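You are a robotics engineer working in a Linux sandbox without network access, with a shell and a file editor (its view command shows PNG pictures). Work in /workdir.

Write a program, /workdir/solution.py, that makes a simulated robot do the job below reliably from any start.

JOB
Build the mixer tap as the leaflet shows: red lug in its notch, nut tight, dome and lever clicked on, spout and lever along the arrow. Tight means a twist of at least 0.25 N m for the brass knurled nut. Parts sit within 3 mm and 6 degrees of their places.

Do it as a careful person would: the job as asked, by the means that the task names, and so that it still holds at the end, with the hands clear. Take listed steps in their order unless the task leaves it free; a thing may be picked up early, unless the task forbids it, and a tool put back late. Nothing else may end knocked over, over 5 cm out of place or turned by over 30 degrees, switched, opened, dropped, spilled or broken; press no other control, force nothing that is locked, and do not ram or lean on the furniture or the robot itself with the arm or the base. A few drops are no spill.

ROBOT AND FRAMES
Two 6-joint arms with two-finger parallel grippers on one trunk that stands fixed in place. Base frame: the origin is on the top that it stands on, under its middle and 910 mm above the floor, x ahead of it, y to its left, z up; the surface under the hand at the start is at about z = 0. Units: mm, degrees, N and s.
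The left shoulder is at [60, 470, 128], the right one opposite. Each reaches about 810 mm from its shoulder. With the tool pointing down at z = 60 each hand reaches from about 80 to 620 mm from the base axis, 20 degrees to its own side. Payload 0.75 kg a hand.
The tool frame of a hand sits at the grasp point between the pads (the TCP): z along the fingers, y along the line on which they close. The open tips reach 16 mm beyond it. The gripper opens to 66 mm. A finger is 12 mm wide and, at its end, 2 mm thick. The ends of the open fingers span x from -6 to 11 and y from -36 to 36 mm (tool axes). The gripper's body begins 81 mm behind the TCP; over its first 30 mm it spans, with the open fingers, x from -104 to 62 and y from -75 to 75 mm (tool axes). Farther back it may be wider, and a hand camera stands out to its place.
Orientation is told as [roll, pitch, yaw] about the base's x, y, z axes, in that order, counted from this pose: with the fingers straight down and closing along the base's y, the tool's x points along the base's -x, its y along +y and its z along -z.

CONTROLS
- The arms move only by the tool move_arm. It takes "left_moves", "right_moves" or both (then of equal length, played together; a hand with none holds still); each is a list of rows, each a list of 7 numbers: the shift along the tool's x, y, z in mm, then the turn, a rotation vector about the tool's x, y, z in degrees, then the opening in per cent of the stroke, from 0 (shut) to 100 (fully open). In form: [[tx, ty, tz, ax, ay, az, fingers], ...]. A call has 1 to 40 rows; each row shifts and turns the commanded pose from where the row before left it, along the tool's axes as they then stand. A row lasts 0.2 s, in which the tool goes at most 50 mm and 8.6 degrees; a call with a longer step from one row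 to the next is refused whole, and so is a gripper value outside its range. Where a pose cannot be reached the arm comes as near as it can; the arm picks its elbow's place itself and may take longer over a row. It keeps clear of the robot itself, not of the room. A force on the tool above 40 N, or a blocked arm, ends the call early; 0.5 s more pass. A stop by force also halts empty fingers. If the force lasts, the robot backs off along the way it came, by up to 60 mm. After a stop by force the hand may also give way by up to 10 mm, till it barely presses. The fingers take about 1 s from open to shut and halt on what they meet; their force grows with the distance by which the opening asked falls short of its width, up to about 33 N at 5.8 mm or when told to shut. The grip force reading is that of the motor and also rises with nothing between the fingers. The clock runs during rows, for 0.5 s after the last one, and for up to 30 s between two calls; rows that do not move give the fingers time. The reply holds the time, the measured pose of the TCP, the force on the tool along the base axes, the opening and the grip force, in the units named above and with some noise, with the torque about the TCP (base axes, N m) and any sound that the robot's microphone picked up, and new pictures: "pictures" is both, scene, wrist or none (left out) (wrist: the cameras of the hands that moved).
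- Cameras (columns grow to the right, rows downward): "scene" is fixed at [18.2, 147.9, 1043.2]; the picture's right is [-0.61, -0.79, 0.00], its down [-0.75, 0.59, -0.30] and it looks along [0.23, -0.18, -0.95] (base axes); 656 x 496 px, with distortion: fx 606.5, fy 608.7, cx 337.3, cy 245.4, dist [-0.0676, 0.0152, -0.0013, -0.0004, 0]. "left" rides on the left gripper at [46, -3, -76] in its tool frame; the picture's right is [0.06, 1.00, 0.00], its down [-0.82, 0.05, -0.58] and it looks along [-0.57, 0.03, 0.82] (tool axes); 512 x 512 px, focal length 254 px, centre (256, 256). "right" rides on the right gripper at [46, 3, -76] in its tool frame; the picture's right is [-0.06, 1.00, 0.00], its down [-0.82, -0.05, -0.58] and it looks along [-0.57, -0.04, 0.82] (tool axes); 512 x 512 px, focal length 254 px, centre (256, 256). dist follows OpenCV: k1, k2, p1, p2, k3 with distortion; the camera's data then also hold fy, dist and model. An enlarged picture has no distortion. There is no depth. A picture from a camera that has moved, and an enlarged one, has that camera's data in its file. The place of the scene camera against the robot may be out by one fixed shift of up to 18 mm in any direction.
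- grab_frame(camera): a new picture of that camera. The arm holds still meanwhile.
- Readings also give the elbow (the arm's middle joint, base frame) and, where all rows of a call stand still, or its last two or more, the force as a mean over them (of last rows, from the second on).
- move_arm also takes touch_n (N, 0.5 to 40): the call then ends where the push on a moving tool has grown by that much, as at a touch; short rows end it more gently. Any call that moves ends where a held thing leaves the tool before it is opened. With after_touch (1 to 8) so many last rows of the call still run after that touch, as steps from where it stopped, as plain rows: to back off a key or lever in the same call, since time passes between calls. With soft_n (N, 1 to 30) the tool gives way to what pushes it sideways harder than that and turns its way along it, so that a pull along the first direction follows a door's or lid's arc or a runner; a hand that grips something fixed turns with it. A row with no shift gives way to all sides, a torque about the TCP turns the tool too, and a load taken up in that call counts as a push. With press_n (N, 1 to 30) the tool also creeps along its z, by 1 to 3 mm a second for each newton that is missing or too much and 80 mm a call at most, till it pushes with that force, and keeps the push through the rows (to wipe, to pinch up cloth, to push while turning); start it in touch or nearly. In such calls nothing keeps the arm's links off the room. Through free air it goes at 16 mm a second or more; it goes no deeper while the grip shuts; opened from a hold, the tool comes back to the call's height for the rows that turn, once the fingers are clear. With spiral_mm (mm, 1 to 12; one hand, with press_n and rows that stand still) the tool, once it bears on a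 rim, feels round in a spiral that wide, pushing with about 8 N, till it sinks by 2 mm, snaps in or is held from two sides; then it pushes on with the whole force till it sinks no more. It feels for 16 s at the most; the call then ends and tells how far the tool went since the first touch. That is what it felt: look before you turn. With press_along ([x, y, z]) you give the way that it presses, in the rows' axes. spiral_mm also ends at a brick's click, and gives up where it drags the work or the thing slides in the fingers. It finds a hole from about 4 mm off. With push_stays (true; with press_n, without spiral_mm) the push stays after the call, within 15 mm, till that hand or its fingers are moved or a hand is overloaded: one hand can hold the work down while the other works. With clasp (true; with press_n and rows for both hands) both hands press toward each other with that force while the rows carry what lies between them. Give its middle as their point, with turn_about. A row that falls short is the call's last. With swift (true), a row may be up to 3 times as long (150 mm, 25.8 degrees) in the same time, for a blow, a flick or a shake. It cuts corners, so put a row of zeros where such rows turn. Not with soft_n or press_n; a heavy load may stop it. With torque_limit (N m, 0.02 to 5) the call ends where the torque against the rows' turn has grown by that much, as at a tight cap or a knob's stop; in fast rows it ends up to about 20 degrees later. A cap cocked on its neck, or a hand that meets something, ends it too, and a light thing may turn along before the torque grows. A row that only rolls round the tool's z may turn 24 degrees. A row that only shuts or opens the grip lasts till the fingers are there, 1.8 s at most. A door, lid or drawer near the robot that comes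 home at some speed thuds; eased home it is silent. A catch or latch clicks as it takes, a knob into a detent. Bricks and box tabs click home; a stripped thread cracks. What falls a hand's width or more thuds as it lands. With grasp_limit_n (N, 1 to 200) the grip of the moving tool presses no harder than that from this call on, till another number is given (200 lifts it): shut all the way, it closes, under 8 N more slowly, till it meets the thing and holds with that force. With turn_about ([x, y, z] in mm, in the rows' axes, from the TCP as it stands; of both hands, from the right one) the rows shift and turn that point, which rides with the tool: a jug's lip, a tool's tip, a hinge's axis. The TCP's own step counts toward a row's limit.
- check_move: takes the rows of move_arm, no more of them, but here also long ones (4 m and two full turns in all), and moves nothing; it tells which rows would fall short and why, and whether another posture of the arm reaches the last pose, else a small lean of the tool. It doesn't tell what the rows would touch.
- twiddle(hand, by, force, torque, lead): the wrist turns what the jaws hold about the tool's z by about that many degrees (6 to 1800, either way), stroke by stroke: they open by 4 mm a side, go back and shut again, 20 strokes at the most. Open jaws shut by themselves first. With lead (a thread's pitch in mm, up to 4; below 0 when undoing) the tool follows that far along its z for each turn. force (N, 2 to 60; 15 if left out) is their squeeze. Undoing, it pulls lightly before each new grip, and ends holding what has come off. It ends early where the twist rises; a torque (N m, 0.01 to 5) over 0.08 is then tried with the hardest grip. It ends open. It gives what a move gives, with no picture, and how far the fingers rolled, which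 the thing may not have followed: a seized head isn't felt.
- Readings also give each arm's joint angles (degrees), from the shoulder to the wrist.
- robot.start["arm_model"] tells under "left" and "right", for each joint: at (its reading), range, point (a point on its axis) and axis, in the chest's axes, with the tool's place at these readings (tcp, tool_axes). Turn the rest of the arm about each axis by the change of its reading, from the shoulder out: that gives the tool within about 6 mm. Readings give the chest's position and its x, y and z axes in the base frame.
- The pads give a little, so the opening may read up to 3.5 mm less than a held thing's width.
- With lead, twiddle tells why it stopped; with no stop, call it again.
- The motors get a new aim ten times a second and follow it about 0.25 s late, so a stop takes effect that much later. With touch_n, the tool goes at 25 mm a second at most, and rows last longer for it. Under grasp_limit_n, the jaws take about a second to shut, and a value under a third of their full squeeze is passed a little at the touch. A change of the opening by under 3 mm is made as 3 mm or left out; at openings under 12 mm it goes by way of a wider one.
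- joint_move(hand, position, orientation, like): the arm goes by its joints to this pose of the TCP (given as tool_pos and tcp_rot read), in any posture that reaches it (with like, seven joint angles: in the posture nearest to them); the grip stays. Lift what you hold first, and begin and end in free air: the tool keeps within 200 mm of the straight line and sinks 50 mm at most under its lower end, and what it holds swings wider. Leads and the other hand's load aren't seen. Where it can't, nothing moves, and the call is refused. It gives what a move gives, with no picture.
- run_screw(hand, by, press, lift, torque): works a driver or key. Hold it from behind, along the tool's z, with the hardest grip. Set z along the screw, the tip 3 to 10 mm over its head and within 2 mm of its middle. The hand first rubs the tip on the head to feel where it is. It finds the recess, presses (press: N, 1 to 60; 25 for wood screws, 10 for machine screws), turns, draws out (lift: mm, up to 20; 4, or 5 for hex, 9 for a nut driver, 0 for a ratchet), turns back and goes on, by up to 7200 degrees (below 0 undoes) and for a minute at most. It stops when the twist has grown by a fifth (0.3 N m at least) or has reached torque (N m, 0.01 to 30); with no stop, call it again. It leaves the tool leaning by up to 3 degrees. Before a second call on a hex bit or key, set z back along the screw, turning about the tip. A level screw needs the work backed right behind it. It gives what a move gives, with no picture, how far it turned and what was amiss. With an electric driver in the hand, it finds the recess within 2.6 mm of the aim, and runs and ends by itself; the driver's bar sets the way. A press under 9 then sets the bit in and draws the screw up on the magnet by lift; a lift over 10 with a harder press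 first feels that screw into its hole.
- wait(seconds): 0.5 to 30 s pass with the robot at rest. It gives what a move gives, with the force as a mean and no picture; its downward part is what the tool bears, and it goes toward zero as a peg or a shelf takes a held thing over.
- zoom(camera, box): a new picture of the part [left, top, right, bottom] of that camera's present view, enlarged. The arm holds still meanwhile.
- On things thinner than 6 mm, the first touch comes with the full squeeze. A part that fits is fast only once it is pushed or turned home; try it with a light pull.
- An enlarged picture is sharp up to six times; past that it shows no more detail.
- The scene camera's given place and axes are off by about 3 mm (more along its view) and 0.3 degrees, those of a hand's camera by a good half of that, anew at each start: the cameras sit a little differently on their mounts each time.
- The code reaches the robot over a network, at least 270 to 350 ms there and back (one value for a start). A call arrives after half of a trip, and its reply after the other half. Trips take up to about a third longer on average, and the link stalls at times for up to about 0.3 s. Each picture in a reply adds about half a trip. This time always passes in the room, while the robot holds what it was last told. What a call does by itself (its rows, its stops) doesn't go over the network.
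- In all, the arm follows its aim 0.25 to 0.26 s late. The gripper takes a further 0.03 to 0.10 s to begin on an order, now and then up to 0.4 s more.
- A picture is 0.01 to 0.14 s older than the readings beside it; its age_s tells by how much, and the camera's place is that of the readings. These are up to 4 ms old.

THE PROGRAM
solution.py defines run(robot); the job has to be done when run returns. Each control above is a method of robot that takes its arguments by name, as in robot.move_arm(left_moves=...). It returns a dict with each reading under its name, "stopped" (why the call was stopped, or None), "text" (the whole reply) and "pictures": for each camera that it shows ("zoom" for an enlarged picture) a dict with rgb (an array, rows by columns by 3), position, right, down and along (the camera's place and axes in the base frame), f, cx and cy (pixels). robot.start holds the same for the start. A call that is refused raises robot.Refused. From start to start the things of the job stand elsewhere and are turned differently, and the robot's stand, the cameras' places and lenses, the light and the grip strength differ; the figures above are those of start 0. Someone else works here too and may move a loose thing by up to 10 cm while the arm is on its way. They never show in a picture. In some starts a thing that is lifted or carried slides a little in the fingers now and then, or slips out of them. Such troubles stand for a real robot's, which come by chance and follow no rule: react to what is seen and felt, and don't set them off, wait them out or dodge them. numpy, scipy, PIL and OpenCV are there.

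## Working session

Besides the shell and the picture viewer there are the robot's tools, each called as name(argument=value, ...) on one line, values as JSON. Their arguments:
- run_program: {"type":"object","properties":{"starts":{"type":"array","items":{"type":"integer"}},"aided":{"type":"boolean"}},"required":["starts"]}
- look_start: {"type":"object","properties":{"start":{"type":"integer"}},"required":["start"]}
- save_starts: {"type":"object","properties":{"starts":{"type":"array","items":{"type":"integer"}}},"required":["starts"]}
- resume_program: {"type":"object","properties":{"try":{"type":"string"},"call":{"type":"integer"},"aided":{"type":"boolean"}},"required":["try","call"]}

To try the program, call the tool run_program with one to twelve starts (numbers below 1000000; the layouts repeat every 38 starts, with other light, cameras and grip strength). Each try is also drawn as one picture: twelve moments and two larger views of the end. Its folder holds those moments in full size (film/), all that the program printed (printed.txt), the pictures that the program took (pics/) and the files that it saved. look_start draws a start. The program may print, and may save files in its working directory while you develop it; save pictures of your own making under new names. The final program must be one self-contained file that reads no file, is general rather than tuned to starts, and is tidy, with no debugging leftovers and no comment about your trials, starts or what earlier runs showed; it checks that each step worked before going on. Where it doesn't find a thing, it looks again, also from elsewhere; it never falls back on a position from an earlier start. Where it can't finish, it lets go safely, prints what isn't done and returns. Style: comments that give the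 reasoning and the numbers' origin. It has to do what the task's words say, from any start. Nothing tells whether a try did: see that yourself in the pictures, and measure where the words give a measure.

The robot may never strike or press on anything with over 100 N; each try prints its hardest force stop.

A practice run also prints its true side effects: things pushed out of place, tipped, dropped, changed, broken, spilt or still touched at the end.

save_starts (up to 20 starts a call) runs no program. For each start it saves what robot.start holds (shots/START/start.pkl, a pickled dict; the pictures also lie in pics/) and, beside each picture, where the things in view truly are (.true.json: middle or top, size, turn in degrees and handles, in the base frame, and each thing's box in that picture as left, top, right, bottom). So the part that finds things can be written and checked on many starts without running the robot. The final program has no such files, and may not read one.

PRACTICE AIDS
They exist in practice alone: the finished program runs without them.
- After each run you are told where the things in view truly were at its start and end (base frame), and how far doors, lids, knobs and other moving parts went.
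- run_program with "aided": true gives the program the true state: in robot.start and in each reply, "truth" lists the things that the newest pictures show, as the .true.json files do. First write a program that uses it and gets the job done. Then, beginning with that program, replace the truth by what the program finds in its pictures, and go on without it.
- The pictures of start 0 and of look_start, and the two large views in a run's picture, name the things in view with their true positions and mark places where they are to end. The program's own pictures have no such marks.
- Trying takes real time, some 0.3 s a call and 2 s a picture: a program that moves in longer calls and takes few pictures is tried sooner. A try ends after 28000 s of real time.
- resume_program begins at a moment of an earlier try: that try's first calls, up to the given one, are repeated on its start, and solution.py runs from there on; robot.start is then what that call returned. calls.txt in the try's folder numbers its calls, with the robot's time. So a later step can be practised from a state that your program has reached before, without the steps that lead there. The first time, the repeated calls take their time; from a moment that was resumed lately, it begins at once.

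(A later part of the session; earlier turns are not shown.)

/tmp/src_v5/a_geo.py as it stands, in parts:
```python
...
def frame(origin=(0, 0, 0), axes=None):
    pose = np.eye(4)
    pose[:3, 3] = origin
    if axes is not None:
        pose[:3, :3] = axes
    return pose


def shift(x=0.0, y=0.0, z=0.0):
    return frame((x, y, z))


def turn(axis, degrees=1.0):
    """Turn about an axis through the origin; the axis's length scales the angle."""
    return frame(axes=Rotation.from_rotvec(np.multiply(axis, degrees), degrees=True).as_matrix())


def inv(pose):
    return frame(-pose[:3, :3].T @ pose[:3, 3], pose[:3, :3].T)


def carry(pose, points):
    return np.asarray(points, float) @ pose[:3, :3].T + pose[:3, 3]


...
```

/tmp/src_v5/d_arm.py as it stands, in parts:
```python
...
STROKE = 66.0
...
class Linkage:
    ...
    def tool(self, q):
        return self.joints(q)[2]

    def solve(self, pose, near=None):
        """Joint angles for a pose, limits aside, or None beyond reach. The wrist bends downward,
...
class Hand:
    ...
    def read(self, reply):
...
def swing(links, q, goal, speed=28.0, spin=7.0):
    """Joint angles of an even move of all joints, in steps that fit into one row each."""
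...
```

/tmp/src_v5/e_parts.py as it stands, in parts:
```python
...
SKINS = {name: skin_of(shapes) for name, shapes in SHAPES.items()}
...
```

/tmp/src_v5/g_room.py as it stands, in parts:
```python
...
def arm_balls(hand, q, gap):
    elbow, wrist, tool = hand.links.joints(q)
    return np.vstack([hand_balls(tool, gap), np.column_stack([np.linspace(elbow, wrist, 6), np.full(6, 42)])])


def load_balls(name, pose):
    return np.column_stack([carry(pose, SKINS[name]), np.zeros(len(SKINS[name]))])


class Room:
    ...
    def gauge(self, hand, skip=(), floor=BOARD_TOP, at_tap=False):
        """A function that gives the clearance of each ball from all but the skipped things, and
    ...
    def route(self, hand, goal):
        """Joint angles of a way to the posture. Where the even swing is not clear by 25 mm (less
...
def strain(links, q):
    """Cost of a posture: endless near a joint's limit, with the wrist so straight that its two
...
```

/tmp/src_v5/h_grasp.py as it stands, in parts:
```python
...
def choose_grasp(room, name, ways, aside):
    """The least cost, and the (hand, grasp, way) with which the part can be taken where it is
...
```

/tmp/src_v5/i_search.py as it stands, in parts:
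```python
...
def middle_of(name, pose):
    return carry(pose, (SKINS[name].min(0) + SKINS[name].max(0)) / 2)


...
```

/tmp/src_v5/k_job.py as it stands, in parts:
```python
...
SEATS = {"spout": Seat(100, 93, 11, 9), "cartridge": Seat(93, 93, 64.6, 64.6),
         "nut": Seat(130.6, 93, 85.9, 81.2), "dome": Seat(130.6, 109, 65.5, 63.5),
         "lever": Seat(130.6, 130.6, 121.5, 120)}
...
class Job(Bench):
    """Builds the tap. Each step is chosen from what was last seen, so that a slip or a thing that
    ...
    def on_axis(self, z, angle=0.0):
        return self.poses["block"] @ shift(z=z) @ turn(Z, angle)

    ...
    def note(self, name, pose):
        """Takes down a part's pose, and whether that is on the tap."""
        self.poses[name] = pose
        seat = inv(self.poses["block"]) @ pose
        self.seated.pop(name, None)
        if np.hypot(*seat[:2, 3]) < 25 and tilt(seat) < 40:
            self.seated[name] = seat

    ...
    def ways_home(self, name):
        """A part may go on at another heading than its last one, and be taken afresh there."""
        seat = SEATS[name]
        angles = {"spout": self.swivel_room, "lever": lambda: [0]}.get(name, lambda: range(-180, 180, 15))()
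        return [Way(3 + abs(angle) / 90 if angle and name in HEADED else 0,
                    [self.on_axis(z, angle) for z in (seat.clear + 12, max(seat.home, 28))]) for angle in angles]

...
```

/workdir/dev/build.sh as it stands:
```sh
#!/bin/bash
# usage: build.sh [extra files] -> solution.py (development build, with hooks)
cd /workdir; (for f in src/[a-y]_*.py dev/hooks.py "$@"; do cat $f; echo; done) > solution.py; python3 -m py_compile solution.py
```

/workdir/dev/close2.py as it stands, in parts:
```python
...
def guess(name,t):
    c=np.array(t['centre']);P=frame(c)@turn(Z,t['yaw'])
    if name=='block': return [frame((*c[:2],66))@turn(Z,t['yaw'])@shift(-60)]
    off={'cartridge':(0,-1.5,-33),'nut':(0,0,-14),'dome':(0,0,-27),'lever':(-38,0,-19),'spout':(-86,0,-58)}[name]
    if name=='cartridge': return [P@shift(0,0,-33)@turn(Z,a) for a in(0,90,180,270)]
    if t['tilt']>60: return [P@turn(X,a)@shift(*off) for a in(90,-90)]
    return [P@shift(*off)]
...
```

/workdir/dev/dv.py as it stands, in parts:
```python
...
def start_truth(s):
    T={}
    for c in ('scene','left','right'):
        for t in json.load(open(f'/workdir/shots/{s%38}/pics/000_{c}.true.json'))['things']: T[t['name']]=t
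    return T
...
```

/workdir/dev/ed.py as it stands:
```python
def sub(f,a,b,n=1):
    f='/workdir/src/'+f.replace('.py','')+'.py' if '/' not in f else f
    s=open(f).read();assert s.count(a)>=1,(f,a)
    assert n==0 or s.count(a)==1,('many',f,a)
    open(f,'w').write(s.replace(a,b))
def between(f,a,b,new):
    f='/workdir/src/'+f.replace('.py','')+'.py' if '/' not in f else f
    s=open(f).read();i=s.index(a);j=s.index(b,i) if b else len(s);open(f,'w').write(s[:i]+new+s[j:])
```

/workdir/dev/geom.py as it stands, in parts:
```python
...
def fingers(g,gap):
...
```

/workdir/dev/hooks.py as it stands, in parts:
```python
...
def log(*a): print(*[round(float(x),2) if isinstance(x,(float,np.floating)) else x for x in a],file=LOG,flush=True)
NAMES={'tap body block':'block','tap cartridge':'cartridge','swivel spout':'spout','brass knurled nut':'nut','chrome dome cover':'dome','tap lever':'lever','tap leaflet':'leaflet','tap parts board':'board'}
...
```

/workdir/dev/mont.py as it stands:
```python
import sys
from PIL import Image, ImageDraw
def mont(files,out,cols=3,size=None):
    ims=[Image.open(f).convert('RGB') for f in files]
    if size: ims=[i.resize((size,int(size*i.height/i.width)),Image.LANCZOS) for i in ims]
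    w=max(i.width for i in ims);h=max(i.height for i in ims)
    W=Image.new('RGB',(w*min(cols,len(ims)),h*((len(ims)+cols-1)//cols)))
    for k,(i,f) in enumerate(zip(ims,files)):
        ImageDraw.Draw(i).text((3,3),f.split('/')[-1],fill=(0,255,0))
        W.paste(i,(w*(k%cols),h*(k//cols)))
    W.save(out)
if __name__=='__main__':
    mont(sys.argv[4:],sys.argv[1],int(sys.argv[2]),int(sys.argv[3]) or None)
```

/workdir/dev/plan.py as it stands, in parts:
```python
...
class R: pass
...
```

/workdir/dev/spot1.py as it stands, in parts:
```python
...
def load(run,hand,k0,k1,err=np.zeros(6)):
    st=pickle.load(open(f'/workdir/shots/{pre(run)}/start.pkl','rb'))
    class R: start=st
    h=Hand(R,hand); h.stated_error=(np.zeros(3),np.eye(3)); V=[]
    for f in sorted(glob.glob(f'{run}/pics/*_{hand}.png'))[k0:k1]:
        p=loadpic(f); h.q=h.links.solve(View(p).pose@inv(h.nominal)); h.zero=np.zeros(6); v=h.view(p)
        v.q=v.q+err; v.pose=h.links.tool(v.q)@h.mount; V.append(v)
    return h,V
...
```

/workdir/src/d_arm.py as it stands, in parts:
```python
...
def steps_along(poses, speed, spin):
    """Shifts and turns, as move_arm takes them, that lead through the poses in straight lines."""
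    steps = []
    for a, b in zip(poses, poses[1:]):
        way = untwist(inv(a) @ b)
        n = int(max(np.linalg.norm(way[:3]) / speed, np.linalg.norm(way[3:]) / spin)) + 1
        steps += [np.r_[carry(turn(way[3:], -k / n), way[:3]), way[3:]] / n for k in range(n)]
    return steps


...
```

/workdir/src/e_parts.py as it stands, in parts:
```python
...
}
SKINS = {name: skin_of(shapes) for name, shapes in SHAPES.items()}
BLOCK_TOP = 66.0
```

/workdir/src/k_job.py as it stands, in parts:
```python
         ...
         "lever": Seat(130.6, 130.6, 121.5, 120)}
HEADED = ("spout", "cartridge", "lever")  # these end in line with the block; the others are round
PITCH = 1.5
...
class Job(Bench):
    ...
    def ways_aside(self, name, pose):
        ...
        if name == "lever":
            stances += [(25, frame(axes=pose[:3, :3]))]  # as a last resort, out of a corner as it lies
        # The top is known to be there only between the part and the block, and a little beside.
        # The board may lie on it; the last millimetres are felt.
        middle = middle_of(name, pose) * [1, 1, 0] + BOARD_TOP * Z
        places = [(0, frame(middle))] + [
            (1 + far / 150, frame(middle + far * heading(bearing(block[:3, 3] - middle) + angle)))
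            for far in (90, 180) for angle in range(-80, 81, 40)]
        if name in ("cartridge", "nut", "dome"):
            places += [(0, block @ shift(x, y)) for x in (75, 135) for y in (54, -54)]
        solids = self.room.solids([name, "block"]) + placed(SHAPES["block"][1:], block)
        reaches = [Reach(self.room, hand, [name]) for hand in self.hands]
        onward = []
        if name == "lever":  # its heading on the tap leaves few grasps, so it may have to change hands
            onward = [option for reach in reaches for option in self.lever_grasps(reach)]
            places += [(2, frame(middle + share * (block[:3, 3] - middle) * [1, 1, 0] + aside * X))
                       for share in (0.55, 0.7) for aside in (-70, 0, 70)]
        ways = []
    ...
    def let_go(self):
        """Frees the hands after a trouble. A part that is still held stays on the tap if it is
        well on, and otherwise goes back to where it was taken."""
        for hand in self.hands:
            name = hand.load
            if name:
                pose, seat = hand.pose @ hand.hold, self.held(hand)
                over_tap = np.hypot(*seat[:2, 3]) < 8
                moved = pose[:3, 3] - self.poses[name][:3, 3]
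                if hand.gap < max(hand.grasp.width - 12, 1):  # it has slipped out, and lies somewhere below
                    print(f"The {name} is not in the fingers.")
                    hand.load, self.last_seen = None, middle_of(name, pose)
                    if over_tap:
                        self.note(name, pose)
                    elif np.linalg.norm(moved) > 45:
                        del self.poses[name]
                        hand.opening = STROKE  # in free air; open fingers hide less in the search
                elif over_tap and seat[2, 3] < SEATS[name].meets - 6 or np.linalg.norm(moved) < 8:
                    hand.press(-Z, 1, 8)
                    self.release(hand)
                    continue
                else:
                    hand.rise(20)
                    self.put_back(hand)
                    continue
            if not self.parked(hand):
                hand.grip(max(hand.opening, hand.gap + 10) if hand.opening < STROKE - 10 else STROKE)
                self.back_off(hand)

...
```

run_program(starts=[1104,1105,1106,1107,1108,1109])

```text
start 1104: the program ran to its end; ended at 1165 s after 448 calls; force stops 0; side effects: none; picture: runs/066_start1104/film.png
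truly, at the start (base frame, mm): tap body block middle [311.0, -44.0, 84.0], turned 130.0 degrees; tap cartridge middle [137.0, 216.0, 42.0], turned 67.0 degrees; swivel spout middle [315.0, -331.0, 25.0], turned -67.0 degrees; brass knurled nut middle [272.0, 260.0, 23.0], turned -61.0 degrees; chrome dome cover middle [321.0, 180.0, 36.0], turned -168.0 degrees; tap lever middle [388.0, 283.0, 28.0], turned 156.0 degrees; tap parts board middle [285.0, -31.0, 40.0], turned -87.0 degrees; tap leaflet middle [587.0, 4.0, 133.0], turned -95.0 degrees
truly, at the end (base frame, mm): tap body block middle [314.0, -45.0, 84.0], turned 130.0 degrees; swivel spout middle [298.0, -25.0, 133.0], turned 130.0 degrees; chrome dome cover middle [353.0, -91.0, 157.0], turned -65.0 degrees; tap lever middle [328.0, -62.0, 205.0], turned 129.0 degrees
The nut is tight at 0.54 N m.
The tap is built.

start 1105: the program ran to its end; ended at 886 s after 333 calls; force stops 0; side effects: none; picture: runs/066_start1105/film.png
truly, at the start (base frame, mm): tap body block middle [202.0, -11.0, 84.0], turned -16.0 degrees; tap cartridge middle [143.0, 239.0, 42.0], turned -71.0 degrees; swivel spout middle [255.0, -177.0, 67.0], turned -1.0 degrees; brass knurled nut middle [248.0, 340.0, 23.0], turned 142.0 degrees; chrome dome cover middle [159.0, 359.0, 36.0], turned -164.0 degrees; tap lever middle [340.0, 247.0, 28.0], turned -93.0 degrees; tap parts board middle [255.0, 23.0, 40.0], turned -91.0 degrees; tap leaflet middle [598.0, -81.0, 133.0], turned -89.0 degrees
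truly, at the end (base frame, mm): tap body block middle [196.0, -5.0, 84.0], turned -19.0 degrees; tap cartridge middle [139.0, 13.0, 164.0], turned -18.0 degrees; swivel spout middle [221.0, -12.0, 133.0], turned -18.0 degrees; chrome dome cover middle [139.0, 15.0, 157.0], turned -105.0 degrees; tap lever middle [176.0, 2.0, 205.0], turned -19.0 degrees
Trying again: the cartridge is not where it should be.
The nut is tight at 0.53 N m.
The tap is built.

start 1106: the program ran to its end; ended at 1008 s after 365 calls; force stops 0; side effects: none; picture: runs/066_start1106/film.png
truly, at the start (base frame, mm): tap body block middle [226.0, -80.0, 84.0], turned -178.0 degrees; tap cartridge middle [318.0, 94.0, 42.0], turned -14.0 degrees; swivel spout middle [273.0, -244.0, 33.0], turned 168.0 degrees; brass knurled nut middle [393.0, 350.0, 19.0], turned -12.0 degrees; chrome dome cover middle [279.0, 181.0, 36.0], turned -86.0 degrees; tap lever middle [230.0, 386.0, 19.0], turned -17.0 degrees; tap parts board middle [288.0, -14.0, 40.0], turned -86.0 degrees; tap leaflet middle [595.0, -3.0, 133.0], turned -82.0 degrees
truly, at the end (base frame, mm): tap body block middle [232.0, -77.0, 84.0], turned -177.0 degrees; tap cartridge middle [292.0, -73.0, 164.0], turned -177.0 degrees; swivel spout middle [207.0, -77.0, 133.0], turned -178.0 degrees; chrome dome cover middle [292.0, -74.0, 157.0], turned 110.0 degrees; tap lever middle [254.0, -76.0, 205.0], turned -178.0 degrees
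The nut is tight at 0.51 N m.
The tap is built.

start 1107: the program ran to its end; ended at 1069 s after 400 calls; force stops 0; side effects: none; picture: runs/066_start1107/film.png
truly, at the start (base frame, mm): tap body block middle [308.0, 5.0, 84.0], turned -151.0 degrees; tap cartridge middle [94.0, 307.0, 16.0], turned -93.0 degrees; swivel spout middle [272.0, -270.0, 30.0], turned 16.0 degrees; brass knurled nut middle [227.0, 360.0, 22.0], turned -127.0 degrees; chrome dome cover middle [299.0, 209.0, 36.0], turned -89.0 degrees; tap lever middle [350.0, 305.0, 28.0], turned 16.0 degrees; tap parts board middle [296.0, 14.0, 40.0], turned -89.0 degrees; tap leaflet middle [567.0, -132.0, 133.0], turned -91.0 degrees
truly, at the end (base frame, mm): tap body block middle [315.0, 6.0, 84.0], turned -151.0 degrees; tap cartridge middle [367.0, 36.0, 164.0], turned -154.0 degrees; swivel spout middle [293.0, -8.0, 133.0], turned -150.0 degrees; brass knurled nut middle [368.0, 35.0, 161.0], turned 88.0 degrees; chrome dome cover middle [368.0, 35.0, 157.0], turned -87.0 degrees; tap lever middle [334.0, 17.0, 205.0], turned -153.0 degrees
The nut is tight at 0.52 N m.
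The tap is built.

start 1108: the program ran to its end; ended at 1459 s after 513 calls; force stops 0; side effects: tap dome on the floor; picture: runs/066_start1108/film.png
truly, at the start (base frame, mm): tap body block middle [218.0, 26.0, 84.0], turned -23.0 degrees; tap cartridge middle [226.0, 185.0, 42.0], turned -92.0 degrees; swivel spout middle [307.0, -290.0, 30.0], turned 174.0 degrees; brass knurled nut middle [197.0, 324.0, 23.0], turned -85.0 degrees; chrome dome cover middle [104.0, 329.0, 33.0], turned -121.0 degrees; tap lever middle [343.0, 255.0, 28.0], turned 64.0 degrees; tap parts board middle [251.0, -2.0, 40.0], turned -90.0 degrees; tap leaflet middle [566.0, -10.0, 133.0], turned -91.0 degrees
truly, at the end (base frame, mm): tap body block middle [218.0, 23.0, 84.0], turned -23.0 degrees; tap cartridge middle [162.0, 45.0, 164.0], turned -23.0 degrees; swivel spout middle [241.0, 12.0, 133.0], turned -23.0 degrees; brass knurled nut middle [162.0, 46.0, 161.0], turned -96.0 degrees; chrome dome cover middle [-460.0, -344.0, -882.0], turned -84.0 degrees; tap lever middle [343.0, 254.0, 28.0], turned 64.0 degrees
The nut is tight at 0.53 N m.
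Trying again: stopped in row 7 (left hand): the held thing left the tool; the commanded pose is now the measured one.
The dome is not in the fingers.
Trying again: the dome is not where it should be.
Trying again: the dome is not where it should be.
Stopped: the dome is nowhere to be seen. Not done: dome, lever.

start 1109: the program ran to its end; ended at 866 s after 322 calls; force stops 0; side effects: none; picture: runs/066_start1109/film.png
truly, at the start (base frame, mm): tap body block middle [256.0, 0.0, 84.0], turned -90.0 degrees; tap cartridge middle [78.0, 126.0, 18.0], turned 94.0 degrees; swivel spout middle [238.0, -264.0, 29.0], turned -141.0 degrees; brass knurled nut middle [279.0, 294.0, 23.0], turned -169.0 degrees; chrome dome cover middle [301.0, 195.0, 36.0], turned -90.0 degrees; tap lever middle [222.0, 376.0, 19.0], turned 171.0 degrees; tap parts board middle [296.0, 0.0, 40.0], turned -90.0 degrees; tap leaflet middle [611.0, -32.0, 133.0], turned -82.0 degrees
truly, at the end (base frame, mm): tap body block middle [258.0, -2.0, 84.0], turned -90.0 degrees; tap cartridge middle [257.0, 58.0, 164.0], turned -90.0 degrees; swivel spout middle [257.0, -27.0, 133.0], turned -91.0 degrees; brass knurled nut middle [258.0, 58.0, 161.0], turned 114.0 degrees; chrome dome cover middle [258.0, 58.0, 157.0], turned -106.0 degrees; tap lever middle [259.0, 20.0, 205.0], turned -89.0 degrees
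The nut is tight at 0.53 N m.
The tap is built.
```

View /workdir/runs/066_start1108/film.png

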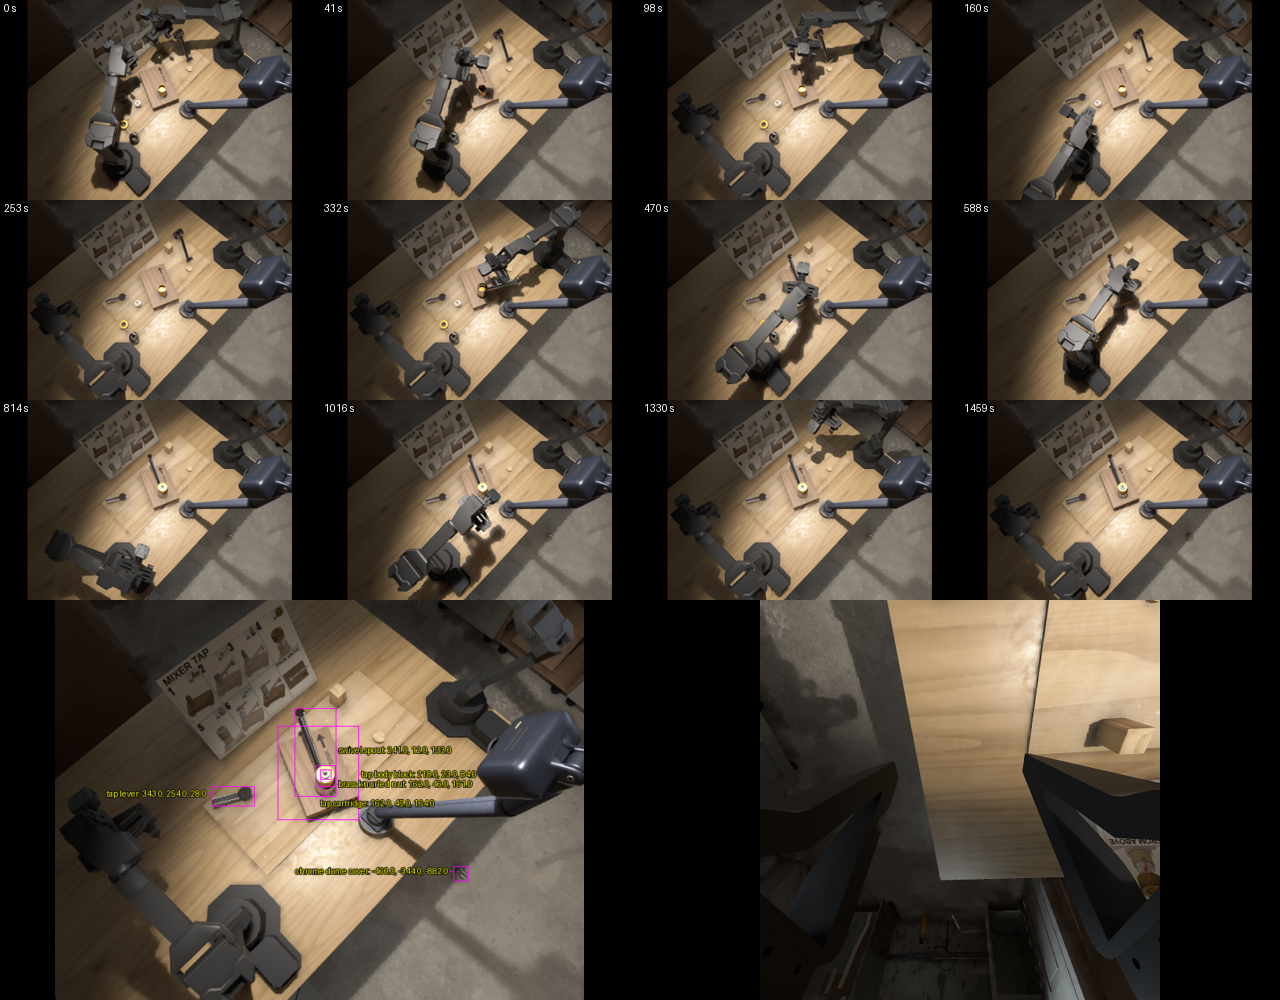

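```bash
cd /workdir; R=runs/066_start1108; cat $R/printed.txt; sed -n 225,330p $R/calls.txt | tr '\n' ';' | sed 's/move_arm/m/g; s/ s / /g'; echo; ls $R/pics/*.png | sed 's/.*\///' | sed -n 75,130p | tr '\n' ' '; ls $R/film; cat src/g_room.py
```

```text
The nut is tight at 0.53 N m.
Trying again: stopped in row 7 (left hand): the held thing left the tool; the commanded pose is now the measured one.
The dome is not in the fingers.
Trying again: the dome is not where it should be.
Trying again: the dome is not where it should be.
Stopped: the dome is nowhere to be seen. Not done: dome, lever.
225 671.3 m;226 678.7 m;227 679.9 m;228 681.5 m;229 686.8 m;230 692.0 m;231 692.3 zoom;232 693.8 m;233 695.0 m;234 696.6 m;235 704.0 m;236 711.5 m;237 716.8 m;238 718.1 m;239 719.3 m;240 720.5 m;241 721.6 m;242 722.9 m;243 724.0 m;244 725.2 m;245 726.5 m;246 728.1 m;247 730.3 m;248 732.2 m;249 732.5 zoom;250 736.2 m;251 736.5 zoom;252 740.8 m;253 741.2 zoom;254 743.1 m;255 744.4 m;256 746.8 m;257 748.4 m;258 750.3 m;259 750.6 zoom;260 753.4 m;261 755.7 m;262 758.0 m;263 760.4 m;264 760.8 grab_frame;265 762.9 m;266 763.2 grab_frame;267 765.4 m;268 765.8 grab_frame;269 767.6 m;270 768.0 grab_frame;271 770.3 m;272 770.6 grab_frame;273 776.1 m;274 776.4 zoom;275 780.8 m;276 781.1 zoom;277 790.7 m;278 791.0 zoom;279 796.4 m;280 796.7 zoom;281 808.5 m;282 808.9 zoom;283 813.6 m;284 813.9 zoom;285 821.0 m;286 821.3 zoom;287 830.7 m;288 839.3 m;289 839.6 zoom;290 850.4 m;291 857.7 m;292 858.0 zoom;293 862.2 m;294 862.5 zoom;295 867.0 m;296 867.4 grab_frame;297 869.9 m;298 870.2 grab_frame;299 873.0 m;300 873.3 grab_frame;301 875.8 m;302 876.1 grab_frame;303 878.5 m;304 878.8 grab_frame;305 884.4 m;306 888.5 m;307 888.8 grab_frame;308 891.4 m;309 891.7 grab_frame;310 894.5 m;311 894.7 grab_frame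;312 897.3 m;313 897.6 grab_frame;314 899.9 m;315 900.2 grab_frame;316 915.5 m;317 915.9 zoom;318 920.7 m;319 921.0 zoom;320 930.7 m;321 931.0 zoom;322 935.9 m;323 936.2 zoom;324 943.9 m;325 944.2 zoom;326 949.2 m;327 949.6 zoom;328 959.1 m;329 959.4 zoom;330 963.5 m;
311_left.png 313_zoom.png 315_zoom.png 317_zoom.png 319_zoom.png 321_zoom.png 324_zoom.png 326_zoom.png 329_zoom.png 333_zoom.png 335_zoom.png 337_left.png 339_left.png 341_left.png 343_left.png 345_left.png 348_right.png 350_right.png 352_right.png 354_right.png 356_right.png 359_zoom.png 361_zoom.png 363_zoom.png 365_zoom.png 367_zoom.png 369_zoom.png 371_zoom.png 373_zoom.png 376_right.png 378_right.png 380_right.png 382_right.png 384_right.png 386_right.png 388_right.png 391_left.png 393_left.png 395_left.png 397_left.png 400_left.png 402_left.png 404_left.png 407_zoom.png 409_zoom.png 411_zoom.png 416_zoom.png 418_zoom.png 420_right.png 422_right.png 424_right.png 426_right.png 428_right.png 430_zoom.png 432_zoom.png 434_zoom.png 00_0s.png
01_41s.png
02_98s.png
03_160s.png
04_253s.png
05_332s.png
06_470s.png
07_588s.png
08_814s.png
09_1016s.png
10_1330s.png
11_1459s.png
# ---------------------------------------------------------------------------------------------
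# Keeping clear: the hand and arm as balls, the room as solids
# ---------------------------------------------------------------------------------------------
# Rows of x, y, z, radius in the tool's axes; a finger's y counts from its pad.
FINGER = np.array([(x, y, z, r) for xs, y, z, r in (
    ((-1, 4, 8), 1.5, 14.5, 1.5), ((-3, 3, 8), 3, 7, 3), ((-3, 7), 5, -3, 5), ((-6, 7), 8, -16, 8),
    ((-10, 7), 14, -33, 12), ((-14, 6), 20, -55, 16)) for x in xs])
GRIPPER = np.array([(x, y, -99, 20) for x in (-25, 8, 42) for y in (-57, -20, 20, 57)]
                   + [(46, 0, -80, 16), (-55, 0, -103, 22), (-84, 0, -105, 26), (-90, 0, -130, 26)]
                   + [(0, 0, z, 45) for z in (-135, -170, -200)])
# The trunk with its foot, and the arms' bases, as wide as the robot itself keeps its arms off them.
FIXTURES = [Lathe([(54, 0, 0), (54, 55, 0)]), Lathe([(25, 0, 0), (25, 900, 0)])] + [
    Lathe([(radius, 0, 0), (radius, top, 0)], at=shift(60, y))
    for y in (470, -470) for radius, top in ((110, 70), (75, 170))]
BOARD_TOP = 9.0


def hand_balls(tool, gap):
    finger = FINGER + [0, gap / 2, 0, 0]
    balls = np.vstack([finger, finger * [1, -1, 1, 1], GRIPPER])
    balls[:, :3] = carry(tool, balls[:, :3])
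    return balls


def arm_balls(hand, q, gap):
    elbow, wrist, tool = hand.links.joints(q)
    return np.vstack([hand_balls(tool, gap), np.column_stack([np.linspace(elbow, wrist, 6), np.full(6, 42)])])


def load_balls(name, pose):
    return np.column_stack([carry(pose, SKINS[name]), np.zeros(len(SKINS[name]))])


class Room:
    """Where things are, as far as is known, and how freely an arm moves among them."""

    def __init__(self, hands):
        self.hands = hands
        self.poses = {}

    def solids(self, but=()):
        return FIXTURES + [shape for name, pose in self.poses.items() if name not in but
                           for shape in placed(SHAPES[name], pose) if not isinstance(shape, Wire)]

    def gauge(self, hand, skip=(), floor=BOARD_TOP, at_tap=False):
        """A function that gives the clearance of each ball from all but the skipped things, and
        with at_tap, but for what stands on the tap's axis. Only one arm works at a time; the other
        one is parked."""
        other = self.hands[hand is self.hands[0]]
        beside = arm_balls(other, other.park, STROKE)[2 * len(FINGER) - 2:]
        shapes = self.solids([*skip, hand.load])
        if at_tap:
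            shapes = [shape for shape in shapes if np.linalg.norm(
                carry(inv(self.poses["block"]), skin_of([shape]))[:, :2], axis=1).max() > 40]
        solids = [(shape, inv(shape.at)) for shape in shapes]

        def clearance(balls):
            points = balls[..., :3]
            apart = (cdist(points.reshape(-1, 3), beside[:, :3]) - beside[:, 3]).min(1) - 15
            return np.min([points[..., 2] - floor, apart.reshape(points.shape[:-1])] + [
                shape.distance(carry(back, points)) for shape, back in solids], 0) - balls[..., 3]

        return clearance

    def route(self, hand, goal):
        """Joint angles of a way to the posture. Where the even swing is not clear by 25 mm (less
        near its ends, if they are tighter), it leads over postures with the arm raised."""
        clearance = self.gauge(hand)

        def free(path):
            balls = [arm_balls(hand, q, max(hand.gap, hand.opening)) for q in path]
            if hand.load:
                balls = [np.vstack([own, load_balls(hand.load, hand.links.tool(q) @ hand.hold)])
                         for own, q in zip(balls, path)]
            room = clearance(np.array(balls))
            return (room - np.minimum(np.minimum(room[0], room[-1]) - 2, 25)).min()

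        def raised(q, by):
            return np.clip(q + [0, -by, 0, 0, by * np.cos(np.radians(q[3])) / 2, 0],
                           hand.links.limits[0] + 5, hand.links.limits[1] - 5)

        best = -np.inf, None
        for first, last in sorted(itertools.product((0, 6, 14, 25, 40), repeat=2), key=sum):
            stops = [hand.joints, raised(hand.joints, first), raised(goal, last), goal]
            path = stops[:1]
            for stop in stops[1:]:
                if np.abs(stop - path[-1]).max() > 0.01:
                    path += swing(hand.links, path[-1], stop)
            best = max(best, (free(path), path[1:]), key=lambda found: found[0])
            if best[0] >= 0:
                break
        return best[1] if best[0] > -14 else None


def strain(links, q):
    """Cost of a posture: endless near a joint's limit, with the wrist so straight that its two
    rolls line up, or near full stretch: an elbow bent by 22 degrees leaves 5 mm for corrections."""
    if q is None:
        return np.inf
    spare = np.array([links.margin(q) - 3, q[2] - links.crank - 22, q[4] - 18])
    if spare.min() < 0:
        return np.inf
    return np.maximum(1 - spare / [15, 14, 20], 0) ** 2 @ [2, 4, 2] + (q[3] / 90) ** 2 + (q[5] / 200) ** 2
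```

```bash
cd /workdir; R=runs/066_start1108/pics; python3 dev/mont.py v/f1108.png 6 260 $(ls $R/*.png | sed -n 66,77p); cat dev/plan6.py; cat dev/lay.py | head -40
```

```text
exec(open('/workdir/dev/plan.py').read().split('for s in')[0])
def bend(h,P): return h.links.solve(P)[2]-h.links.crank
rng=np.random.default_rng(int(sys.argv[1]));NOISE=float(sys.argv[2])
for s in (list(map(int,sys.argv[3:])) or range(38)):
    r=R();r.start=pickle.load(open(f'/workdir/shots/{s}/start.pkl','rb'));T={NAMES.get(k,k):v for k,v in start_truth(s).items()}
    j=Job(r);res=[];t0=time.time()
    for n in T:
        if n!='board': j.poses[n+"'s room"*(n=='leaflet')]=guess(n,T[n])[0]@twist(rng.normal(size=6)*NOISE*([2,2,1,.3,.3,1] if n in('block','leaflet') else 1.5))
    j.poses['post']=frame((*T['board']['centre'][:2],9))@turn(Z,T['board']['yaw'])@shift(202,103) if 'board' in T else shift(392,-212,9)
    if T['spout']['tilt']<20: j.poses['post']=j.poses['spout']@shift(NOZZLE)
    for n in SEATS:
        if n in T:
            tag=''
            for k in range(4):
                cc,c=choose_grasp(j.room,n,j.ways_home(n),False)
                st=n=='lever' and tilt(j.poses[n])<45
                if cc>(6 if st else 12):
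                    oc,o=choose_grasp(j.room,n,j.ways_aside(n,j.poses[n]),True)
                    if o is not None and (c is None or (oc<cc-1 if st else oc<cc+3 and not k)):
                        j.poses[n]=o[2].poses[-1];tag+=' A(%.0f>%.0f %s l%.0f w%.0f %s)'%(cc,oc,o[0].name[0],angle_between(o[1].tool[:3,2],-Z),o[1].width,j.poses[n][:2,3].round());continue
                break
            if c is None: res.append(n[:3]+tag+' NONE')
            else:
                b=min(bend(c[0],P@c[1].tool) for P in [j.poses[n],*c[2].poses])
                if b<28 or tag or cc>5.5 and n!='spout': res.append('%s%s %s c%.0f b%.0f l%.0f'%(n[:3],tag,c[0].name[0],cc,b,angle_between(c[1].tool[:3,2],-Z)))
        j.note(n,j.on_axis(SEATS[n].home))
    if res: print(s,'%.0fs'%(time.time()-t0),' | '.join(res),flush=True)
exec(open('/workdir/dev/dv.py').read())
N={'tap body block':'B','tap cartridge':'C','swivel spout':'S','brass knurled nut':'N','chrome dome cover':'D','tap lever':'L','tap parts board':'P','tap leaflet':'F'}
for s in range(38):
    T=start_truth(s)
    print(s,' '.join(f"{k}({T[n]['centre'][0]:.0f},{T[n]['centre'][1]:.0f},{T[n]['centre'][2]:.0f} y{T[n]['yaw']:.0f}"+(f" t{T[n]['tilt']}" if T[n]['tilt'] else '')+")" if n in T else k+'?' for n,k in N.items()))
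```

View /workdir/v/f1108.png

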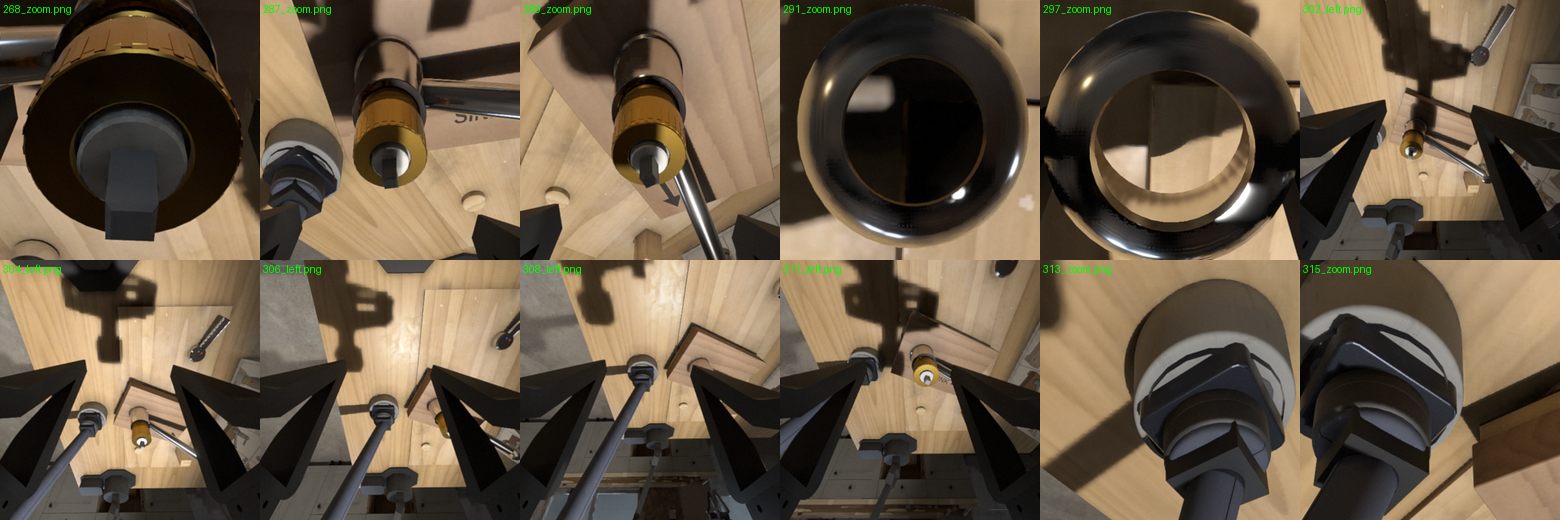

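```bash
cd /workdir; cat > dev/low1.py <<'E'
exec(open('/workdir/dev/plan.py').read().split('for s in')[0])
rng=np.random.default_rng(0);ALL=[]
for s in (list(map(int,sys.argv[1:])) or range(38)):
    r=R();r.start=pickle.load(open(f'/workdir/shots/{s}/start.pkl','rb'));T={NAMES.get(k,k):v for k,v in start_truth(s).items()}
    j=Job(r)
    for h in j.hands: h.q=h.park
    for n in T:
        if n!='board': j.poses[n+"'s room"*(n=='leaflet')]=guess(n,T[n])[0]
    j.poses['post']=frame((*T['board']['centre'][:2],9))@turn(Z,T['board']['yaw'])@shift(202,103) if 'board' in T else shift(392,-212,9)
    for n in SEATS:
        if n in T and n in('cartridge','nut','dome'):
            cc,c=choose_grasp(j.room,n,j.ways_home(n),False)
            if c is not None and cc<12:
                h,g,w=c;h.load,h.grasp,h.hold=n,g,inv(g.tool);h.gap=g.width;h.opening=0
                h.q=h.links.solve(shift(z=30)@j.poses[n]@g.tool);t=time.time()
                path=j.room.route(h,h.links.solve(w.poses[0]@g.tool));t=time.time()-t
                z=[carry(h.links.tool(q)@h.hold,SKINS[n])[:,2].min() for q in path];ALL.append((np.mean(z),max(z),len(z)))
                if len(sys.argv)>1: print(s,n,'%.1fs'%t,np.round(z).astype(int),flush=True)
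                h.load=None;h.q=h.park;h.gap=h.opening=STROKE
        j.note(n,j.on_axis(SEATS[n].home))
print(len(ALL),np.mean(ALL,0))
E
python3 dev/low1.py 6 0 1 13 14 19 26
```

```text
6 cartridge 0.0s [ 56  72  85  98 111 124 137 150 163 176 189 202 214 193 171]
6 nut 0.0s [ 54  68  83  98 113 128 142 157 171 186 199 213 226 239 251 230 209]
6 dome 0.0s [ 52  67  82  97 112 126 140 154 167 179 192 203 214 225 235 244 253 231 209]
0 cartridge 0.0s [ 57  75  90 104 118 133 146 160 173 186 198 210 221 204 188 171]
0 nut 0.0s [ 54  69  83  97 111 125 139 152 166 179 191 204 216 227 238 248 258 242 225 209]
0 dome 0.0s [ 58  77  93 110 126 143 160 177 193 209 225 241 256 241 225 209]
1 cartridge 0.0s [ 61  82  96 111 126 140 155 170 185 199 214 228 242 256 270 283 262 240 218 195 171]
1 nut 0.0s [ 56  76  81  86  91  96 101 106 111 116 122 127 132 138 143 149 155 160 166 172 178 184 189 195 201 207 213 219 225 231 237 243 249 254 260 243 226 209]
1 dome 0.0s [ 58  79 101 122 143 164 185 205 224 243 262 280 298 315 295 275 253 231 209]
13 cartridge 0.0s [ 58  76  91 106 121 136 150 165 179 193 206 219 203 187 171]
13 nut 0.0s [ 53  67  81  96 111 126 141 156 171 186 200 215 229 243 256 241 225 209]
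13 dome 0.0s [ 54  69  83  98 112 126 139 152 165 177 189 201 211 221 231 240 248 256 241 225 209]
14 cartridge 0.0s [ 52  65  78  91 103 116 128 140 152 163 175 185 196 205 214 223 206 189 171]
14 nut 0.0s [ 45  52  58  65  72  79  86  94 102 109 117 125 133 141 149 158 166 175 183 192 200 209 218 226 235 243 252 260 243 226 209]
14 dome 0.0s [ 43  52  61  71  80  90 101 111 121 132 142 153 164 175 185 196 207 218 228 239 249 258 242 226 209]
19 cartridge 0.1s [ 62  83 103 121 130 139 148 156 164 171 178 185 191 196 201 206 210 214 218 221 223 225 227 228 229 230 230 230 229 228 226 224 206 189 171]
19 nut 0.0s [ 45  53  62  71  81  91 101 112 123 135 147 159 172 184 197 209 222 235 248 260 243 226 209]
19 dome 0.1s [ 62  83 104 124 142 161 179 196 212 228 242 255 267 278 288 296 304 310 316 320 323 305 287 268 249 229 209]
26 cartridge 0.0s [ 54  69  84  99 114 129 143 157 171 185 198 210 222 205 188 171]
26 nut 0.0s [ 54  69  82  96 109 122 135 148 160 173 185 197 208 219 230 240 250 259 242 226 209]
26 dome 0.0s [ 54  69  84 100 116 132 148 164 180 196 211 227 242 257 241 225 209]
21 [168.97 253.91  21.38]
```

```bash
cd /workdir; python3 - <<'E'
exec(open('/workdir/dev/ed.py').read())
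between('g_room','    def route(self, hand, goal):','def strain(','''    def route(self, hand, goal):
        """Joint angles of a way to the posture. Where the even swing is not clear by 25 mm (less
        near its ends, if they are tighter), it leads over postures with the arm raised."""
        clearance = self.gauge(hand)

        def free(path):
            balls = [arm_balls(hand, q, max(hand.gap, hand.opening)) for q in path]
            if hand.load:
                balls = [np.vstack([own, load_balls(hand.load, hand.links.tool(q) @ hand.hold)])
                         for own, q in zip(balls, path)]
            room = clearance(np.array(balls))
            return (room - np.minimum(np.minimum(room[0], room[-1]) - 2, 25)).min()

        def raised(q, by):
            return np.clip(q + [0, -by, 0, 0, by * np.cos(np.radians(q[3])) / 2, 0],
                           hand.links.limits[0] + 5, hand.links.limits[1] - 5)

        detours = [[raised(hand.joints, first), raised(goal, last)]
                   for first, last in sorted(itertools.product((0, 6, 14, 25, 40), repeat=2), key=sum)]
        if hand.load in ROUND:  # should it slip, it rolls the farther the deeper it falls
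            detours.insert(0, low_stops(hand.links, hand.joints, goal, free))
        best = -np.inf, None
        for stops in detours:
            path = [hand.joints]
            for stop in (*stops, goal):
                if np.abs(stop - path[-1]).max() > 0.01:
                    path += swing(hand.links, path[-1], stop)
            best = max(best, (free(path), path[1:]), key=lambda found: found[0])
            if best[0] >= 0:
                break
        return best[1] if best[0] > -14 else None


def low_stops(links, start, goal, free):
    """Postures about every 25 mm between two others, or none if one is out of reach. Each is 12 mm
    higher than is just free, for the arm's sag, and the way climbs and sinks by 60 degrees at most."""
    def at(q, height):
        pose = links.tool(q)
        pose[2, 3] = height
        return links.solve(pose, q)

    def fits(q):
        return strain(links, q) < np.inf and free([start, q, goal]) >= 0

    first, last = links.tool(start)[:3, 3], links.tool(goal)[:3, 3]
    far = np.hypot(*(last - first)[:2])
    shares = np.linspace(0, 1, int(far / 25) + 2)
    even = start + np.outer(shares[1:-1], goal - start)
    heights = np.arange(min(first[2], last[2]), max(first[2], last[2]) + 150, 8)
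    needs = [first[2], *(next((z for z in heights if fits(at(q, z - 12))), heights[-1]) for q in even), last[2]]
    stops = [at(q, (needs - np.sqrt(3) * far * np.abs(shares - share)).max()) for q, share in zip(even, shares[1:])]
    return stops if all(strain(links, q) < np.inf for q in stops) else []


''')
sub('e_parts','''SKINS = {''','''ROUND = ("cartridge", "nut", "dome")
SKINS = {''')
sub('k_job','''        if name in ("cartridge", "nut", "dome"):
''','''        if name in ROUND:
''')
sub('k_job','''  # these end in line with the block; the others are round''','''  # these end in line with the block''')
E
grep -n 'not in ("spout", "lever")' src/*.py; python3 dev/low1.py 6 0 1 13 14 19 26; python3 dev/low1.py
```

```text
src/h_grasp.py:34:    level = 45 < tilt(pose) < 135 and name not in ("spout", "lever")
src/i_search.py:169:    topples = [(poses[0], turn(heading(a), 90)) for a in range(0, 180, 30) if name not in ("spout", "lever")]
src/k_job.py:334:            if cost and name not in ("spout", "lever"):  # it has to be taken again, slanting from its top
6 cartridge 0.1s [ 47  54  75  97 118 140 162 183 183 183 177 171]
6 nut 0.1s [ 43  47  47  47  47  47  47  55  63  83 103 123 143 163 183 203 223 231 220 209]
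6 dome 0.2s [ 44  52  52  52  52  52  52  52  72  92 100 108 123 138 158 179 200 220 228 236 236 222 209]
0 cartridge 0.1s [ 55  71  85 100 119 137 156 175 179 183 183 183 177 171]
0 nut 0.2s [ 57  76  95  99 103 103 103 103 103  99  95  99 103 123 143 163 183 203 223 231 220 209]
0 dome 0.1s [ 43  47  55  63  83 103 115 127 147 167 187 207 219 231 239 224 209]
1 cartridge 0.1s [ 61  83 105 128 141 154 167 173 178 183 183 183 183 179 175 171]
1 nut 0.2s [ 56  76  81  86  91  96 101 106 111 116 122 127 132 138 143 149 155 160 166 172 178 184 189 195 201 207 213 219 225 231 237 243 249 254 260 243 226 209]
1 dome 0.2s [ 58  79 101 122 143 164 185 205 224 243 262 280 298 315 295 275 253 231 209]
13 cartridge 0.1s [ 46  53  72  91 110 129 148 167 175 183 183 183 177 171]
13 nut 0.1s [ 43  47  47  47  47  47  47  47  51  55  76  98 119 140 162 183 203 223 231 220 209]
13 dome 0.2s [ 43  47  47  47  47  47  55  63  83 103 115 127 147 167 187 207 219 231 239 231 209]
14 cartridge 0.1s [ 39  39  39  39  58  78  86  94  94  94 106 118 130 142 159 174 179 182 183 183 177 171]
14 nut 0.1s [ 41  43  46  45  45  45  55  66  76  89 102 116 119 121 124 129 134 140 153 167 180 194 208 221 224 227 230 223 216 209]
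14 dome 0.2s [ 42  50  49  48  48  48  47  47  47  46  46  46  46  46  49  53  73  94 105 116 137 157 178 199 207 216 224 233 233 234 221 209]
19 cartridge 0.3s [ 62  85 110 115 119 133 148 162 176 190 204 208 212 212 212 212 212 200 188 184 180 176 172 172 173 177 181 181 182 182 178 175 171]
19 nut 0.2s [ 40  44  43  43  46  50  49  49  57  64  68  72  68  63  79  95  99 103 103 103 112 120 116 112 121 129 148 167 189 211 219 228 218 209]
19 dome 0.4s [ 62  83 104 124 142 161 179 196 212 228 242 255 267 278 288 296 304 310 316 320 323 305 287 268 249 229 209]
26 cartridge 0.1s [ 39  39  43  48  67  87  96 104 124 144 163 183 183 183 171]
26 nut 0.2s [ 57  76  95  99 103 103 103 103 103  95  87  67  47  55  63  83 103 120 137 159 180 202 223 227 231 220 209]
26 dome 0.1s [ 43  47  47  47  51  55  75  95 111 127 147 167 187 207 219 231 231 220 209]
21 [139.78 227.08  22.67]
109 [140.33 230.91  23.44]
```

```bash
cd /workdir; python3 - <<'E'
exec(open('/workdir/dev/ed.py').read())
sub('h_grasp','name not in ("spout", "lever")','name in ROUND')
sub('i_search','name not in ("spout", "lever")','name in ROUND')
sub('k_job','name not in ("spout", "lever")','name in ROUND')
sub('k_job','''                    print(f"The {name} is not in the fingers.")
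''','''                    print(f"The {name} is not in the fingers.")
                    log('DROP', name, middle_of(name, pose).round())  #DBG
''')
E
grep -n "azimuths(\|recognise(" src/*.py | grep -v "def "; dev/build.sh
```

```text
src/h_grasp.py:43:            for azimuth in azimuths(name, pose) if serves(name, height, azimuth, lean)]
src/h_grasp.py:51:             for lean in range(-165, 181, 15) for azimuth in azimuths(name, pose) if serves(name, height, azimuth, lean)
src/h_grasp.py:56:    for (cost, middle, off, wide), azimuth, side in itertools.product(faces, azimuths(name, pose), (Y, -Y)):
src/j_bench.py:234:        fit = recognise(name, views, poses, self.room.solids([name, "post"]))
```

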